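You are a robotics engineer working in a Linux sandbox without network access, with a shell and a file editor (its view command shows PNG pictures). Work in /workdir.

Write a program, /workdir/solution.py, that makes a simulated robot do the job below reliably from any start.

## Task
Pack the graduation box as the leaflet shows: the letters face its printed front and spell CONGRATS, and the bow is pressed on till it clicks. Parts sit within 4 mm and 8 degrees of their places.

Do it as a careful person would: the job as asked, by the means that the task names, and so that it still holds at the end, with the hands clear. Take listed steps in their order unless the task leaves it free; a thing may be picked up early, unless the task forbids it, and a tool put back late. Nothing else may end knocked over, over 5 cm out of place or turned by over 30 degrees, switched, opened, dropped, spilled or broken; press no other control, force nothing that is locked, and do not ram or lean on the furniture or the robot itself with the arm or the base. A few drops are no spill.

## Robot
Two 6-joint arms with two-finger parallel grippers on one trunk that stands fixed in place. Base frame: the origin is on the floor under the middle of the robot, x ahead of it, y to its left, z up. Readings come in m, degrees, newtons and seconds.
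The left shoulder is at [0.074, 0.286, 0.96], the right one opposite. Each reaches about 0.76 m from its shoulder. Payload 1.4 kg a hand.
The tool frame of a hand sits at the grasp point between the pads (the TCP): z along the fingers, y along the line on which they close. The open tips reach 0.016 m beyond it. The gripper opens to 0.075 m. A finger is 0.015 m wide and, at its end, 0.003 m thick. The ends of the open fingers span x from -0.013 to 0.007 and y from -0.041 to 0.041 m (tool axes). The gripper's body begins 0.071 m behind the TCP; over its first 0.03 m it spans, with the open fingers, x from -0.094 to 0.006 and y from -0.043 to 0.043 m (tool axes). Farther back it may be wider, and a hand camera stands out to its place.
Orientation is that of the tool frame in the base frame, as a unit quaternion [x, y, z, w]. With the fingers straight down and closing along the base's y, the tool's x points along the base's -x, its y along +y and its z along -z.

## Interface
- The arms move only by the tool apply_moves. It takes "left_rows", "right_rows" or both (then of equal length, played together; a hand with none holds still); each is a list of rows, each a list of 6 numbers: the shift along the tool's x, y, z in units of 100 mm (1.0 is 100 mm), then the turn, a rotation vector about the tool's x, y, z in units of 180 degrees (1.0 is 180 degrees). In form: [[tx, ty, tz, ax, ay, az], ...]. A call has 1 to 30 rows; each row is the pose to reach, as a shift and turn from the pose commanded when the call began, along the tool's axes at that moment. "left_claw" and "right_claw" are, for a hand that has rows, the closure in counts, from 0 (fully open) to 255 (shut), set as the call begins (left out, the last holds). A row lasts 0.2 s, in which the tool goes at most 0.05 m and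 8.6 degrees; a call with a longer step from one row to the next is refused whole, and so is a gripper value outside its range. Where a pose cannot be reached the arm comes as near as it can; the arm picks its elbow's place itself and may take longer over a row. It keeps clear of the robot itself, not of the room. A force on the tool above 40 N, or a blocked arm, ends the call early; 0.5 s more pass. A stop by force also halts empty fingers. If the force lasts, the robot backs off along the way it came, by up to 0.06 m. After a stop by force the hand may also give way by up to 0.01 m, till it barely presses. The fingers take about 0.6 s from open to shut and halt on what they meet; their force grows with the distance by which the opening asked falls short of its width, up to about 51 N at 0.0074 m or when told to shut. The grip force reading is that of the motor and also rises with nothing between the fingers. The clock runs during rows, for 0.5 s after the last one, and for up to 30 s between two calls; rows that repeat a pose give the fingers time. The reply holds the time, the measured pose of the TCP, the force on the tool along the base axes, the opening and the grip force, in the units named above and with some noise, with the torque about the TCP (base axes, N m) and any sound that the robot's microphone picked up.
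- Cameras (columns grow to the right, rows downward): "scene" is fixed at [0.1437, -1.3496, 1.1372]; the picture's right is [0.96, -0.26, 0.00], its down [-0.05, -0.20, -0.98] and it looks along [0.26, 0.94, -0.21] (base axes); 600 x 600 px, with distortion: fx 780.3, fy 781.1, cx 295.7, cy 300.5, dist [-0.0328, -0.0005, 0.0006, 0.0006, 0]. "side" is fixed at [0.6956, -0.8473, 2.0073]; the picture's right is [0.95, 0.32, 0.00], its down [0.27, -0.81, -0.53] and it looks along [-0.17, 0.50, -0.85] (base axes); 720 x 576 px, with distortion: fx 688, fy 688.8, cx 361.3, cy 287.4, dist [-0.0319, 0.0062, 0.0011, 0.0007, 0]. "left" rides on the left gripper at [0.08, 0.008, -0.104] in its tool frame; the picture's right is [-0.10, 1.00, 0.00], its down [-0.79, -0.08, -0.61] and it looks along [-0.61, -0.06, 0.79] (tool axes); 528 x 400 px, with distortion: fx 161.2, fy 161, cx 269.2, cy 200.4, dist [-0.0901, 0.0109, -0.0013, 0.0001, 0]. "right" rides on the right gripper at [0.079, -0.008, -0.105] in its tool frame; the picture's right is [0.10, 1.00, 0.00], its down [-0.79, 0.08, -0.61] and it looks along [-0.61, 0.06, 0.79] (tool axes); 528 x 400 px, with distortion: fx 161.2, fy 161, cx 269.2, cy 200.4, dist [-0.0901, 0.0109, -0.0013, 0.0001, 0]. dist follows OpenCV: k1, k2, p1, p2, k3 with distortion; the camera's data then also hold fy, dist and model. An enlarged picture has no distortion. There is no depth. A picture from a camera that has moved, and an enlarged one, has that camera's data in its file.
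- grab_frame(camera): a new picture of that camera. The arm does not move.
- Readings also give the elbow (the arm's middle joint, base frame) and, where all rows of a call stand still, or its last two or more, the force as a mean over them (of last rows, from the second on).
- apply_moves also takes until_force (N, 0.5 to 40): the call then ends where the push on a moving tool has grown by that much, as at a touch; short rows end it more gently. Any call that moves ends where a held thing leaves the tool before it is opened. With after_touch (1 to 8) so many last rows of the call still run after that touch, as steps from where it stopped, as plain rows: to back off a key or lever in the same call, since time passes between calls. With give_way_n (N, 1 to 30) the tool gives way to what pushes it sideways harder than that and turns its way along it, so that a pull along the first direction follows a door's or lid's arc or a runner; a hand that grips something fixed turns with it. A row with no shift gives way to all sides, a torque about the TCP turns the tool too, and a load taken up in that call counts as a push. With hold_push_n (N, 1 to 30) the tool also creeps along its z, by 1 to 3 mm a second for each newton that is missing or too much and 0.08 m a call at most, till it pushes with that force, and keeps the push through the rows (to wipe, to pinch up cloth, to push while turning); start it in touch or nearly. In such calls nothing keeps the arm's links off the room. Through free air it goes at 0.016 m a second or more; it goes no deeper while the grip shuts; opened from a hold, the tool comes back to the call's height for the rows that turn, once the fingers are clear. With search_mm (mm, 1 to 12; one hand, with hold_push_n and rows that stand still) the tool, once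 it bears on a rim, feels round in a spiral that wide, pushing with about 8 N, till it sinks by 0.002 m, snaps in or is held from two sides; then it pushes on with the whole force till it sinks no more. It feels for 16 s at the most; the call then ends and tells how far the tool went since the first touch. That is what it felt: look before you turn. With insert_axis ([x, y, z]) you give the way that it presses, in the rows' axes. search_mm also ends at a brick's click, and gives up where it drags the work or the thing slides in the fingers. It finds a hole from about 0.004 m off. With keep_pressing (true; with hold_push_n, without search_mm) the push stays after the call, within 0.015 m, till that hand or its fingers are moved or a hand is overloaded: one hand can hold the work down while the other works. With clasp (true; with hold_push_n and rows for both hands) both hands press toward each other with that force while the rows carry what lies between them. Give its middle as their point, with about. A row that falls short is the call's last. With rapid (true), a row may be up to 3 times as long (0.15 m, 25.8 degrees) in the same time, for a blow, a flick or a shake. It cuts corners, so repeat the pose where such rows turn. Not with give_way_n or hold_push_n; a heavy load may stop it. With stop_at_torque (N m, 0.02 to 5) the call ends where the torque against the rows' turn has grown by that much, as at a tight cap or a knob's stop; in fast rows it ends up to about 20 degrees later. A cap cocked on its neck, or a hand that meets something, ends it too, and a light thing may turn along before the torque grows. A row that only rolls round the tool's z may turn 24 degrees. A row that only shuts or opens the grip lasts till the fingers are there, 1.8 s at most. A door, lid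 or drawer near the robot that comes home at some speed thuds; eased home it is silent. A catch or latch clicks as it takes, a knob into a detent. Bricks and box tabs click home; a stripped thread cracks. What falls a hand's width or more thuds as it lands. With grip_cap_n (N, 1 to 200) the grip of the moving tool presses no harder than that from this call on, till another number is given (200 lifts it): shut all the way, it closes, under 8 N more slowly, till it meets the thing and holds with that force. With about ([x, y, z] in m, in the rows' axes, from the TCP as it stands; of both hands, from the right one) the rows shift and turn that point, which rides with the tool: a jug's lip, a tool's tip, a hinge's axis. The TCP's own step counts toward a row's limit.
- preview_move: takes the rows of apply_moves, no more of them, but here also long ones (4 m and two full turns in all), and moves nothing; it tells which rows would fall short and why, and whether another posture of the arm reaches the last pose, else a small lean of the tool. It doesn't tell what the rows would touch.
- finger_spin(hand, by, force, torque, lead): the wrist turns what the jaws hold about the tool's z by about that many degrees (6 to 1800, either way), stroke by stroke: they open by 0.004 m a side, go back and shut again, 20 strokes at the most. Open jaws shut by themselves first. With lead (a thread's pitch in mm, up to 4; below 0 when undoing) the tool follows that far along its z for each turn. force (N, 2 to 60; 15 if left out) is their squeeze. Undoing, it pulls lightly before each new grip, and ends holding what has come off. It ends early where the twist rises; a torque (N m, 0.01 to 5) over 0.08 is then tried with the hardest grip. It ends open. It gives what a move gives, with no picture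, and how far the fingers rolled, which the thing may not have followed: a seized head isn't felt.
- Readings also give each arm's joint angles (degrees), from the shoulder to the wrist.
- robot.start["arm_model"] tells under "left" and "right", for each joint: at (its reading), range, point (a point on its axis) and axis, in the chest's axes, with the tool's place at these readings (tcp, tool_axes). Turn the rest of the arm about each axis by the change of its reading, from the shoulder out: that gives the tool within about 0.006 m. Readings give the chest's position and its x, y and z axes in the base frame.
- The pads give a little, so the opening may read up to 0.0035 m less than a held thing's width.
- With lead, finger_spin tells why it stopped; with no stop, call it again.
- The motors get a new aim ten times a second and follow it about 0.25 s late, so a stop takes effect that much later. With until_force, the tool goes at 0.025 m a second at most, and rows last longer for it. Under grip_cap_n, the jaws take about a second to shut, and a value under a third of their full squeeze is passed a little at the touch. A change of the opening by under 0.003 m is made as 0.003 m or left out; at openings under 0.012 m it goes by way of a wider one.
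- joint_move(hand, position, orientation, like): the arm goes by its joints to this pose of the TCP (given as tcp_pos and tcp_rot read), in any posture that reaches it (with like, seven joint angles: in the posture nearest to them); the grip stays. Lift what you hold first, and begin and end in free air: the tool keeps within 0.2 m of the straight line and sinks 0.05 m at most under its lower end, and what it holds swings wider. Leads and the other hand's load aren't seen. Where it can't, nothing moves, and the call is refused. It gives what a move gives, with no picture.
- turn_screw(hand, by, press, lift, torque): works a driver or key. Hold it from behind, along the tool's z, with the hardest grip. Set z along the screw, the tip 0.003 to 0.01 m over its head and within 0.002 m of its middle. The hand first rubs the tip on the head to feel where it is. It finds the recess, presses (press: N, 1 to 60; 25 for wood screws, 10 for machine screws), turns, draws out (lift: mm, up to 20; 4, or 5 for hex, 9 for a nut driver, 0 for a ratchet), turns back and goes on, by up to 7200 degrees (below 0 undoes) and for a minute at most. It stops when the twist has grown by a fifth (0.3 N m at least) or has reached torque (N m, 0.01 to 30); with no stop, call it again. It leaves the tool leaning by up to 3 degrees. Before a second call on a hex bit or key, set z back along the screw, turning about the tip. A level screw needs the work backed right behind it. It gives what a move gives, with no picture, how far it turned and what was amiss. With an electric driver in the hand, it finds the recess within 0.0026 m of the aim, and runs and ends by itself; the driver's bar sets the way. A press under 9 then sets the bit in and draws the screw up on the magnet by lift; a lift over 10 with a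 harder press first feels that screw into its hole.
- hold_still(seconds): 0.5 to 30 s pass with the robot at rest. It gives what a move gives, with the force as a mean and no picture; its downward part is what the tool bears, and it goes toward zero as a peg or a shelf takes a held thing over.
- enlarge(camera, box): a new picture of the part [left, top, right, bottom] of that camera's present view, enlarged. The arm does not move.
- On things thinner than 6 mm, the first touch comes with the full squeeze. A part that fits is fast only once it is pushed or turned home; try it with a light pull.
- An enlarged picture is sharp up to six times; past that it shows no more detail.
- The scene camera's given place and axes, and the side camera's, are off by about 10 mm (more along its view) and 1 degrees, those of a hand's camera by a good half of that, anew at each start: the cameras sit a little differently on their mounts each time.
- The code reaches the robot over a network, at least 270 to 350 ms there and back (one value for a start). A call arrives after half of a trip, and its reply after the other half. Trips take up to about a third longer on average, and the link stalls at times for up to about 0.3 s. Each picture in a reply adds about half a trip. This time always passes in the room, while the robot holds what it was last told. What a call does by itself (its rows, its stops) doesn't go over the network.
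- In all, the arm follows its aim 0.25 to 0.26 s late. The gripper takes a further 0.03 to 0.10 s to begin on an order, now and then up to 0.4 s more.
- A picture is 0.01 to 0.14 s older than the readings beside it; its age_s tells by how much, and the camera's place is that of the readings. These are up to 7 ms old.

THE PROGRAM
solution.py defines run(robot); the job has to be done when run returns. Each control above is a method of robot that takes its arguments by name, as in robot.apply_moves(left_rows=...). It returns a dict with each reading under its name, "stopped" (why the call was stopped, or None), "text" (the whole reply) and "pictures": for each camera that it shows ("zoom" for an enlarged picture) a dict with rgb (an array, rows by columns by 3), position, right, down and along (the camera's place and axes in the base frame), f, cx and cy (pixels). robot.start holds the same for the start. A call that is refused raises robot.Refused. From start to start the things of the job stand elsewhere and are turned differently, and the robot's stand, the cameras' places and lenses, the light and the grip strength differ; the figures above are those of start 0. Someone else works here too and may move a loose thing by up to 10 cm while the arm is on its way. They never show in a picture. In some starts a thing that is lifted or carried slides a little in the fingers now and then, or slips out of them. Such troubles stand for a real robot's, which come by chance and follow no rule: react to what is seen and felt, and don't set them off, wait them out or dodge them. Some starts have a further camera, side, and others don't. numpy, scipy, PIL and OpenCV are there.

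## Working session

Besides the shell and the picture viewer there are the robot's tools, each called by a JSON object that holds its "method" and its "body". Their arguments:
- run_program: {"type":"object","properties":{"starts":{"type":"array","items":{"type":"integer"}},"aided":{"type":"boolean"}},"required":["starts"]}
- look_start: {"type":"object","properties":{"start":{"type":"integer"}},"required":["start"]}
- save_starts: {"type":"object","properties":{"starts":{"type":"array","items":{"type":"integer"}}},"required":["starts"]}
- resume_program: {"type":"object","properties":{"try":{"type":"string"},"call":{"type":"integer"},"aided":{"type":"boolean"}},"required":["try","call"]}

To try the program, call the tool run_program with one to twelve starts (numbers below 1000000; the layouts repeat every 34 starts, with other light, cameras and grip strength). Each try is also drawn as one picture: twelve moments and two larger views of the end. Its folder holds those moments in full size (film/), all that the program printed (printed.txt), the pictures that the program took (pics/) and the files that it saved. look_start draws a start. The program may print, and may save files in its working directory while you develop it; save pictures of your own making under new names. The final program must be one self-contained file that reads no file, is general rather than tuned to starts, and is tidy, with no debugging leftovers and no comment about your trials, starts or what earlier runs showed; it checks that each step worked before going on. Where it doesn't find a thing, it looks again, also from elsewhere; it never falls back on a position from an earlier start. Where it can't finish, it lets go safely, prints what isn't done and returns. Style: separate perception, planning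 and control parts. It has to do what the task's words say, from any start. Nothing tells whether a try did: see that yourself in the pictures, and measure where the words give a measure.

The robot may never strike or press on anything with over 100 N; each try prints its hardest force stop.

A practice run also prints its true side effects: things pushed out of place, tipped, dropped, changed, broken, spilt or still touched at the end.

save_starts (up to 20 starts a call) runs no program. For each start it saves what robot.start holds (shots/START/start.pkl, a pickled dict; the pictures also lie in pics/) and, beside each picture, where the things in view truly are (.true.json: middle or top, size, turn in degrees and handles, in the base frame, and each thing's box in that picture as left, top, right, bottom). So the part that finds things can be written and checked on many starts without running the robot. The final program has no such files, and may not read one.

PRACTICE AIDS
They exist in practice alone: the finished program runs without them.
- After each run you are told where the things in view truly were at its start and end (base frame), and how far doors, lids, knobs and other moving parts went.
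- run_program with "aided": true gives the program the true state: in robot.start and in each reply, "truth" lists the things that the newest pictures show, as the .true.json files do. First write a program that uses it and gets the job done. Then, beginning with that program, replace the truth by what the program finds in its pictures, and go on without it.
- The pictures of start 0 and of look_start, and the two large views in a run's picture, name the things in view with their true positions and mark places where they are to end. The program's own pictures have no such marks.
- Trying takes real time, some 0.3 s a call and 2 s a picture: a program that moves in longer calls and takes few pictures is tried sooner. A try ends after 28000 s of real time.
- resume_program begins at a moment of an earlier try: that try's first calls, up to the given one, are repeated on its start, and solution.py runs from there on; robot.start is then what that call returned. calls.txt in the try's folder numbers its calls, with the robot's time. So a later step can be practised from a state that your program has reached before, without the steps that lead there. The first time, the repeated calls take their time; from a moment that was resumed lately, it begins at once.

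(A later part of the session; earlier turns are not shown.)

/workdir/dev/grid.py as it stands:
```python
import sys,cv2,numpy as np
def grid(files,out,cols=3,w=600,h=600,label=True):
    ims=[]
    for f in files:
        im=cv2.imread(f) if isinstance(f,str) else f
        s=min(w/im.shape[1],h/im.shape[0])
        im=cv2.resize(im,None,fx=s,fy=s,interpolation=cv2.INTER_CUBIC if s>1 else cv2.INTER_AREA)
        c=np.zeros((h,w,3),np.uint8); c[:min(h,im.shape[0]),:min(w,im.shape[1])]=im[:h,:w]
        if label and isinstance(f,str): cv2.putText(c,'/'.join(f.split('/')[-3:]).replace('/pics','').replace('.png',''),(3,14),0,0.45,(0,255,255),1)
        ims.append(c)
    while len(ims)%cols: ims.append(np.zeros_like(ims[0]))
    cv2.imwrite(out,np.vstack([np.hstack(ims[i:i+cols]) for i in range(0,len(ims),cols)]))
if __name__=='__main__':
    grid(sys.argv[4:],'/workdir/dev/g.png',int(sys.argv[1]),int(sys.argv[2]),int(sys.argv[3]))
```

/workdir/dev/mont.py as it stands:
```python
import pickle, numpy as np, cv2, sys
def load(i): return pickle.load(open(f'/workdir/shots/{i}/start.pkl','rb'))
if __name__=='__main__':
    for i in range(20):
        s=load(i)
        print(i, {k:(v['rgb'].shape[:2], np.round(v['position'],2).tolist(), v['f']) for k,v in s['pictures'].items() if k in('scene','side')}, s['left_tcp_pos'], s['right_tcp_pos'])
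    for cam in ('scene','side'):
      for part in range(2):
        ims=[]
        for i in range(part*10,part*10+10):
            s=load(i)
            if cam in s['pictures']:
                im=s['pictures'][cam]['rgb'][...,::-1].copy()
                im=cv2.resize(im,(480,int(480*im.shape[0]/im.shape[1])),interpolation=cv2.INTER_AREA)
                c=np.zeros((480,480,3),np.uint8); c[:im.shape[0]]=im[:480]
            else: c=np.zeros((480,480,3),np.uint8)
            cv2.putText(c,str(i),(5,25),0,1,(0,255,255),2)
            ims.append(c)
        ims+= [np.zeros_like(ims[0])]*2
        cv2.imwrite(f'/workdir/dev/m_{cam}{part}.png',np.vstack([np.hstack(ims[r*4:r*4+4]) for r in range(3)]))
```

View /workdir/dev/g.png

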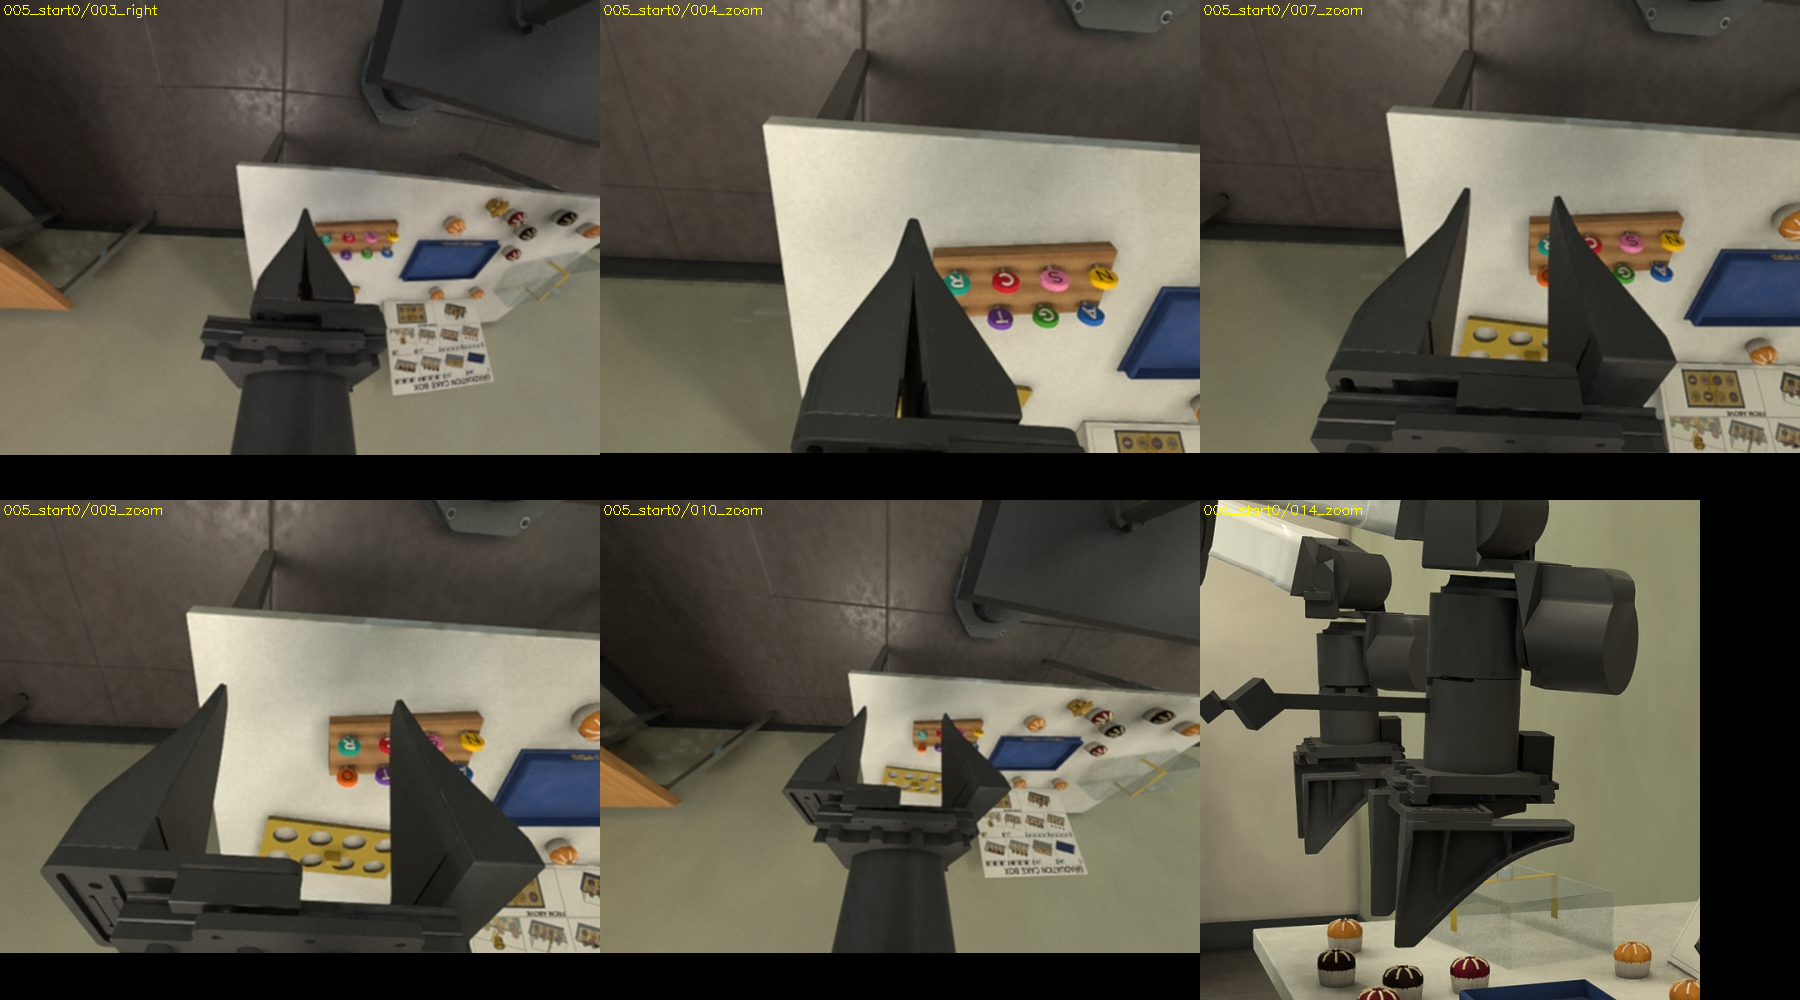

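```bash
cd /workdir; df -h . | tail -1; cat > dev/base0.py <<'EOF'
import numpy as np, cv2, pickle, time
from scipy.spatial.transform import Rotation as Rot
def rotv(v): return cv2.Rodrigues(np.asarray(v,float))[0]
def logR(R): return Rot.from_matrix(R).as_rotvec()
def pose(R=None,p=None):
    T=np.eye(4)
    if R is not None: T[:3,:3]=R
    if p is not None: T[:3,3]=p
    return T
def inv(T): return pose(T[:3,:3].T,-T[:3,:3].T@T[:3,3])
def rz(a): return rotv([0,0,a])
def ry(a): return rotv([0,a,0])
def rx(a): return rotv([a,0,0])
SIG={'left':-1,'right':1}
def base(h): return np.array([0.06,-0.3*SIG[h],0.96])
def fk(h,q):
    s=SIG[h]
    R=rz(s*q[0]); p=base(h)+R@[0.02,0,0]
    R=R@ry(q[1]); p=p+R@[0,0,0.264]
    R=R@ry(q[2]); p=p+R@[-0.06,0,0.245]
    R=R@ry(q[3]); p=p+R@[0,0,0.074]
    R=R@rx(s*(q[4]-np.pi/2))@rz(s*q[5])
    return pose(R,p+R@[0.044,0,0.1663])
LO=np.radians([-148,-88,2,-88,2,-118]);HI=np.radians([173,118,175,88,178,118])
def ik(h,T):
    s=SIG[h]; R=T[:3,:3]
    w=T[:3,3]-R@[0.044,0,0.1663]-base(h)
    az=np.arctan2(w[1],w[0]); Rl=rz(-az)@R; z=Rl[:,2]
    pit=np.arctan2(z[0],z[2])%(2*np.pi); yaw=-np.arcsin(np.clip(z[1],-1,1))
    M=rx(-yaw)@ry(-pit)@Rl; roll=np.arctan2(M[1,0],M[0,0])
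    r=np.hypot(w[0],w[1])-0.02-0.074*np.sin(pit); hh=w[2]-0.074*np.cos(pit)
    d=np.hypot(r,hh); a=0.264; b=np.hypot(.06,.245); off=np.arctan2(.06,.245)
    c=(d*d-a*a-b*b)/(2*a*b)
    if abs(c)>1: return None
    e=np.arccos(c); q2=np.arctan2(r,hh)-np.arctan2(b*np.sin(e),a+b*np.cos(e)); q3=e+off
    q=np.array([s*az,q2,q3,pit-q2-q3,np.pi/2+s*yaw,s*roll])
    return q if np.all(q>=LO) and np.all(q<=HI) else None
def tool(az,tilt,roll=0):
    return rz(np.radians(az))@ry(np.pi-np.radians(tilt))@rz(np.radians(roll))
def azim(h,p): d=np.asarray(p)-base(h); return np.degrees(np.arctan2(d[1],d[0]))
def rd(r,h): return pose(Rot.from_quat(r[h+'_tcp_rot']).as_matrix(),r[h+'_tcp_pos'])
def qq(r,h): return np.radians(np.delete(r[h+'_joint angles'],2))
def interp(A,B,u): return pose(A[:3,:3]@rotv(u*logR(A[:3,:3].T@B[:3,:3])),A[:3,3]+u*(B[:3,3]-A[:3,3]))
class Bot:
    def __init__(s,robot):
        s.r=robot; s.last=robot.start; s.log=[]; s.cmd={h:rd(robot.start,h) for h in SIG}; s.np=0
        s.log.append(dict(kind='start',rep={k:v for k,v in robot.start.items() if k!='pictures'}))
    def call(s,name,**kw):
        r=getattr(s.r,name)(**kw)
        if 'left_tcp_pos' in r: s.last=r
        e=dict(kind=name,kw=kw,rep={k:v for k,v in r.items() if k!='pictures'},cmd={h:s.cmd[h].copy() for h in SIG},last={k:v for k,v in s.last.items() if k!='pictures'})
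        if r.get('pictures'):
            e['pic']=s.np; s.np+=1
            e['cam']={k:v for k,v in list(r['pictures'].values())[0].items() if k!='rgb'}
        s.log.append(e)
        if r.get('stopped'): print('STOPPED',name,r['stopped'])
        return r
    def save(s): pickle.dump(s.log,open('log.pkl','wb'))
    def rows(s,h,Ts,**kw):
        for i in range(0,len(Ts),30):
            C=inv(s.cmd[h]); rows=[]
            for T in Ts[i:i+30]:
                D=C@T; rows.append(list(D[:3,3]/0.1)+list(logR(D[:3,:3])/np.pi))
            s.cmd[h]=T
            r=s.call('apply_moves',**{h+'_rows':[[float(x) for x in w] for w in rows]},**kw)
        return r
    def go(s,h,T,step=0.03,hold=1,**kw):
        A=s.cmd[h]; n=int(np.ceil(max(1,np.linalg.norm(T[:3,3]-A[:3,3])/step,np.degrees(np.linalg.norm(logR(A[:3,:3].T@T[:3,:3])))/7)))
        return s.rows(h,[interp(A,T,(k+1)/n) for k in range(n)]+[T]*hold,**kw)
    def goj(s,h,T,**kw):
        a=ik(h,s.cmd[h]); b=ik(h,T)
        assert b is not None,('unreachable',T)
        if a is None: a=qq(s.last,h)
        n=1
        while True:
            Ts=[fk(h,a+(b-a)*k/n) for k in range(n+1)]
            if all(np.linalg.norm(A[:3,3]-B[:3,3])<0.035 and np.linalg.norm(logR(A[:3,:3].T@B[:3,:3]))<0.13 for A,B in zip(Ts,Ts[1:])): break
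            n+=1
        return s.rows(h,Ts[1:]+[T],**kw)
    def claw(s,h,c,n=2,**kw): return s.rows(h,[s.cmd[h]]*n,**{h+'_claw':c},**kw)
    def zoom(s,cam,box): return s.call('enlarge',camera=cam,box=[int(round(b)) for b in box])['pictures']['zoom']
    def zoom_at(s,cam,p,half):
        c=s.r.start['pictures'][cam]; H,W=c['rgb'].shape[:2]
        C=pose(np.c_[c['right'],c['down'],c['along']],c['position'])
        if cam in SIG: C=rd(s.last,cam)@inv(rd(s.r.start,cam))@C
        d=inv(C)@np.r_[p,1]; x=d[:2]/d[2]; r2=x@x; k=c['dist']; x=x*(1+k[0]*r2+k[1]*r2*r2)
        u=c['f']*x+[c['cx'],c['cy']]; hh=half*c['f']/d[2]; hw=hh*W/H
        box=[max(0,u[0]-hw),max(0,u[1]-hh),min(W,u[0]+hw),min(H,u[1]+hh)]
        if box[2]-box[0]<10 or box[3]-box[1]<10: return None
        return s.zoom(cam,box)
    def err(s,h):
        M=rd(s.last,h); C=s.cmd[h]
        return np.round((M[:3,3]-C[:3,3])*1e3,1),np.round(np.degrees(logR(M[:3,:3]@C[:3,:3].T)),2)
def things(robot,word): return [t for t in robot.start['truth'] if word in t['name']]
EOF
cat > dev/e1.py <<'EOF'
def run(robot):
    b=Bot(robot)
    try: body(b,robot)
    finally: b.save()
def look(b,h,p,dist,tilt,daz=0,roll=0):
    # put point p on a ray above the fingertips in the hand picture
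    R=tool(azim(h,p)+daz,tilt,roll)
    ray=np.array([-0.35,0,0.937]); cam=np.array([0.08,0,-0.104])
    T=pose(R,np.array(p)-R@(cam+dist*ray))
    if ik(h,T) is None or T[2,3]<0.80: print('skip',p,dist,tilt,daz,T[:3,3]); return False
    up=b.cmd[h].copy()
    if up[2,3]<0.86: up[2,3]=0.86; b.go(h,up)
    U=T.copy(); U[2,3]=max(U[2,3],0.86)
    if ik(h,U) is not None: b.goj(h,U)
    b.go(h,T); print(h,b.err(h)); return True
def body(b,robot):
    box=things(robot,'box')[0]['centre']; ins=things(robot,'insert')[0]['centre']
    b.goj('left',pose(tool(10,10),[0.35,0.42,0.95]))
    b.goj('right',pose(tool(-10,10),[0.35,-0.42,0.95]))
    for cam in('scene','side'):
        for p,half in((box,0.17),(ins,0.17),([0.3,-0.39,0.77],0.1),([0.35,-0.42,1.03],0.14),([0.35,0.42,1.03],0.14)):
            b.zoom_at(cam,p,half)
    h='right'
    for p,half,L in ((ins,0.15,[(0.3,10,0),(0.25,30,0),(0.22,40,20),(0.2,45,-20)]),([0.3,-0.39,0.77],0.06,[(0.2,0,0),(0.2,30,0),(0.18,20,50),(0.18,20,-50)]),
                     (box,0.15,[(0.33,0,0),(0.28,20,0),(0.25,20,-35),(0.22,40,0),(0.25,10,40)]),([0.226,-0.186,0.76],0.03,[(0.2,-15,0),(0.2,0,0),(0.2,15,20)])):
        for d,t,a in L:
            if look(b,h,p,d,t,a):
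                b.zoom_at(h,p,half)
                if p is ins or p is box: b.zoom_at(h,p,0.05)
    b.goj('right',pose(tool(-10,10),[0.35,-0.42,0.95]))
    h='left'
    for p,half,L in ((box,0.15,[(0.33,10,0),(0.28,20,0),(0.25,20,35),(0.22,40,0),(0.25,20,-40)]),([0.386,0.393,0.76],0.03,[(0.2,-15,0),(0.2,0,0),(0.2,30,0),(0.19,45,20)]),([0.55,0.33,0.8],0.15,[(0.3,0,0),(0.25,30,0),(0.25,40,25),(0.22,55,0)])):
        for d,t,a in L:
            if look(b,h,p,d,t,a):
                b.zoom_at(h,p,half)
EOF
cd dev; python3 - <<'EOF'
from base0 import *
from mont import load
for i in range(5):
    s=load(i)
    for h in SIG:
        q=np.radians(np.delete(s['arm_model'][h]['at'],2)); T=fk(h,q); M=rd(s,h)
        print(np.round((T-M)[:3,3]*1e3,2),np.round(np.degrees(logR(T[:3,:3]@M[:3,:3].T)),2),np.round(np.degrees(ik(h,M)-q),2))
        c=s['pictures'][h]; C=inv(M)@pose(np.c_[c['right'],c['down'],c['along']],c['position']); print('   ',np.round(C[:3].ravel(),4),c['f'],c['cx'],c['cy'])
EOF
cd ..; cat dev/base0.py dev/e1.py > solution.py
```

```text
/dev/vda        252G  1.5G   80G   2% /
[-0.14 -0.19 -0.03] [-0.    0.04  0.02] [-0.02 -0.03  0.03 -0.02  0.03 -0.04]
    [-0.0968 -0.7878 -0.6084  0.0798  0.9953 -0.0754 -0.0608  0.0074  0.002
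 -0.6112  0.7914 -0.1038] 161.2 269.2 200.4
[-0.07 -0.09  0.14] [0.05 0.   0.01] [ 0.04 -0.03  0.07 -0.07  0.03  0.05]
    [ 9.760e-02 -7.875e-01 -6.086e-01  7.930e-02  9.952e-01  7.780e-02
  5.900e-02 -8.300e-03  8.000e-04 -6.114e-01  7.913e-01 -1.063e-01] 161.2 269.2 200.4
[ 0.01 -0.08 -0.02] [ 0.03 -0.08  0.04] [-0.04  0.05 -0.05  0.06 -0.06 -0.08]
    [-0.0959 -0.7868 -0.6097  0.0793  0.9954 -0.0758 -0.0587  0.0075  0.
 -0.6125  0.7905 -0.1042] 161.2 269.2 200.4
[ 0.15 -0.03 -0.05] [-0.05 -0.04 -0.02] [-0.02  0.03 -0.03  0.07 -0.02 -0.04]
    [ 0.0979 -0.7872 -0.6088  0.0792  0.9951  0.0784  0.0588 -0.008   0.0014
 -0.6117  0.7912 -0.106 ] 161.2 269.2 200.4
[-0.03  0.1   0.08] [-0.03 -0.05  0.05] [ 0.04  0.01  0.01  0.    0.05 -0.01]
    [-9.750e-02 -7.854e-01 -6.113e-01  7.920e-02  9.952e-01 -7.670e-02
 -6.010e-02  7.700e-03  4.000e-04 -6.142e-01  7.891e-01 -1.042e-01] 161.2 269.2 200.4
[-0.03 -0.05  0.19] [0.01 0.04 0.04] [ 0.01 -0.03  0.07 -0.09  0.02  0.06]
    [ 9.720e-02 -7.864e-01 -6.100e-01  7.920e-02  9.953e-01  7.680e-02
  5.960e-02 -8.400e-03 -1.000e-04 -6.128e-01  7.903e-01 -1.062e-01] 161.2 269.2 200.4
[-0.44  0.14 -0.09] [ 0.04 -0.04 -0.03] [ 0.05  0.13 -0.15  0.08 -0.02  0.08]
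    [-9.850e-02 -7.862e-01 -6.101e-01  7.950e-02  9.952e-01 -7.790e-02
 -6.030e-02  7.900e-03 -2.000e-04 -6.130e-01  7.901e-01 -1.043e-01] 161.2 269.2 200.4
[ 0.3   0.1  -0.09] [-0.07  0.02  0.1 ] [-0.08  0.01 -0.04  0.07 -0.06  0.02]
    [ 0.0988 -0.7866 -0.6095  0.0792  0.9951  0.0792  0.0591 -0.0082  0.0019
 -0.6123  0.7905 -0.1059] 161.2 269.2 200.4
[ 0.28  0.14 -0.14] [ 0.08 -0.03  0.06] [-0.02 -0.02  0.    0.07 -0.06 -0.07]
    [-0.0944 -0.7867 -0.6101  0.079   0.9955 -0.0761 -0.0558  0.0076 -0.0025
 -0.6127  0.7903 -0.1039] 161.2 269.2 200.4
[ 0.25 -0.04  0.05] [-0.03  0.07 -0.03] [-0.   -0.12  0.15 -0.1  -0.03 -0.03]
    [ 9.900e-02 -7.873e-01 -6.085e-01  7.880e-02  9.951e-01  7.810e-02
  6.090e-02 -8.200e-03 -6.000e-04 -6.117e-01  7.911e-01 -1.064e-01] 161.2 269.2 200.4
```

{"method": "run_program", "body": {"starts": [12], "aided": true}}

```text
start 12: the program ran to its end; ended at 146 s after 116 calls; force stops 0; side effects: none; picture: runs/006_start12/film.png
truly, at the start (base frame, m): graduation gift box middle [0.423, -0.09, 0.752], turned -93.0 degrees; card insert middle [0.598, -0.406, 0.757], turned -8.0 degrees; chocolate bite cake middle [0.313, 0.147, 0.76], turned -104.0 degrees; lemon bite cake middle [0.283, 0.466, 0.76], turned 104.0 degrees; red velvet bite cake middle [0.226, -0.186, 0.76], turned 102.0 degrees; lemon bite cake middle [0.288, 0.065, 0.76], turned 174.0 degrees; lemon bite cake middle [0.242, 0.283, 0.76], turned 19.0 degrees; red velvet bite cake middle [0.276, 0.354, 0.76], turned -10.0 degrees; lemon bite cake middle [0.559, -0.056, 0.76], turned 84.0 degrees; chocolate bite cake middle [0.386, 0.393, 0.76], turned 8.0 degrees; red letter pick middle [0.266, -0.42, 0.772], turned -118.0 degrees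; orange letter pick middle [0.289, -0.491, 0.772], turned -118.0 degrees; yellow letter pick middle [0.314, -0.329, 0.772], turned -118.0 degrees; green letter pick middle [0.338, -0.4, 0.772], turned -118.0 degrees; teal letter pick middle [0.242, -0.466, 0.772], turned -118.0 degrees; blue letter pick middle [0.362, -0.354, 0.772], turned -118.0 degrees
truly, at the end (base frame, m): graduation gift box middle [0.423, -0.09, 0.752], turned -93.0 degrees; card insert middle [0.598, -0.406, 0.757], turned -8.0 degrees; chocolate bite cake middle [0.313, 0.147, 0.76], turned -104.0 degrees; lemon bite cake middle [0.283, 0.466, 0.76], turned 104.0 degrees; red velvet bite cake middle [0.226, -0.186, 0.76], turned 102.0 degrees; lemon bite cake middle [0.288, 0.065, 0.76], turned 174.0 degrees; lemon bite cake middle [0.242, 0.283, 0.76], turned 19.0 degrees; red velvet bite cake middle [0.276, 0.354, 0.76], turned -10.0 degrees; lemon bite cake middle [0.559, -0.056, 0.76], turned 84.0 degrees; chocolate bite cake middle [0.386, 0.393, 0.76], turned 8.0 degrees; red letter pick middle [0.266, -0.42, 0.772], turned -118.0 degrees; orange letter pick middle [0.289, -0.491, 0.772], turned -118.0 degrees; yellow letter pick middle [0.314, -0.329, 0.772], turned -118.0 degrees; green letter pick middle [0.338, -0.4, 0.772], turned -118.0 degrees; teal letter pick middle [0.242, -0.466, 0.772], turned -118.0 degrees; blue letter pick middle [0.362, -0.354, 0.772], turned -118.0 degrees
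skip [0.598, -0.406, 0.757] 0.3 10 0 [ 0.54367118 -0.39529581  0.92706825]
right (array([-9.3, -0.3, -1. ]), array([0.64, 1.34, 0.83]))
right (array([ 3.1, -0.5, 10.7]), array([-0.45, -0.25, -0.85]))
right (array([ 2.4, -0.3, 13.6]), array([-0.03, -0.2 ,  0.79]))
right (array([ 1.6, -2.1, -0.3]), array([-0.69,  0.71, -0.54]))
right (array([-0.1, -1.1,  4.3]), array([-0.33,  0.09, -0.9 ]))
right (array([0. , 0.5, 5. ]), array([-0.52,  0.49, -0.59]))
right (array([0.3, 0.6, 5.9]), array([ 0.66, -0.04,  0.35]))
right (array([ 1.1, -3.7,  5.1]), array([-0.06, -1.56, -1.09]))
right (array([-2.6, -3.6, -5. ]), array([-1.08,  1.39, -0.75]))
right (array([-0.6, -1. ,  2.9]), array([ 0.94, -0.46,  0.81]))
right (array([1.3, 1.5, 5.8]), array([-0.27, -0.09, -0.81]))
right (array([0.6, 0.1, 5.8]), array([ 0.03, -1.59, -0.47]))
right (array([2.2, 2. , 7. ]), array([0.76, 0.29, 0.28]))
right (array([0.3, 0.6, 6.4]), array([0.4 , 0.25, 0.07]))
right (array([ 0.1, -1.2,  4.2]), array([-0.75, -0.34, -0.62]))
left (array([-2. , -2.2,  4.8]), array([-1.61, -0.34, -0.79]))
left (array([ -3.3,  -0.9, -10.6]), array([ 1.25,  2.21, -0.71]))
left (array([ 0.6, -0.3,  8.2]), array([-1.42, -0.37, -0.66]))
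left (array([ 2.1, -0.1,  9.7]), array([-0.29, -0.49,  0.76]))
left (array([ 1.5, -1.9,  7.1]), array([-0.76, -1.32,  0.41]))
left (array([ 0.8, -1.4, 11.7]), array([-0.74, -1.08, -0.62]))
left (array([-1. , -2.8,  2.7]), array([-0.76,  0.47, -0.63]))
left (array([ 1.4, -1. ,  5.4]), array([-0.09,  0.18, -0.59]))
left (array([ 0.8, -0.7,  3.7]), array([-0.26,  0.94, -0.75]))
skip [0.55, 0.33, 0.8] 0.3 0 0 [0.52504672 0.32847225 0.9771    ]
left (array([0.6, 4.2, 2.6]), array([ 0.4 , -1.23,  1.34]))
left (array([-0.4, -0.5, -7.9]), array([-0.14,  2.39, -1.01]))
left (array([-2.5, -0.3, -8.7]), array([-0.14,  2.12,  0.85]))
```

```bash
cd /workdir; F=($(ls runs/006_start12/pics/*zoom.png)); echo ${#F[@]}; python3 dev/grid.py 3 640 600 ${F[@]:0:9}; cp dev/g.png dev/g1.png;  python3 dev/grid.py 3 640 485 ${F[@]:10:12}; cp dev/g.png dev/g2.png; python3 dev/grid.py 3 640 485 ${F[@]:29:15}
```

```text
45
```

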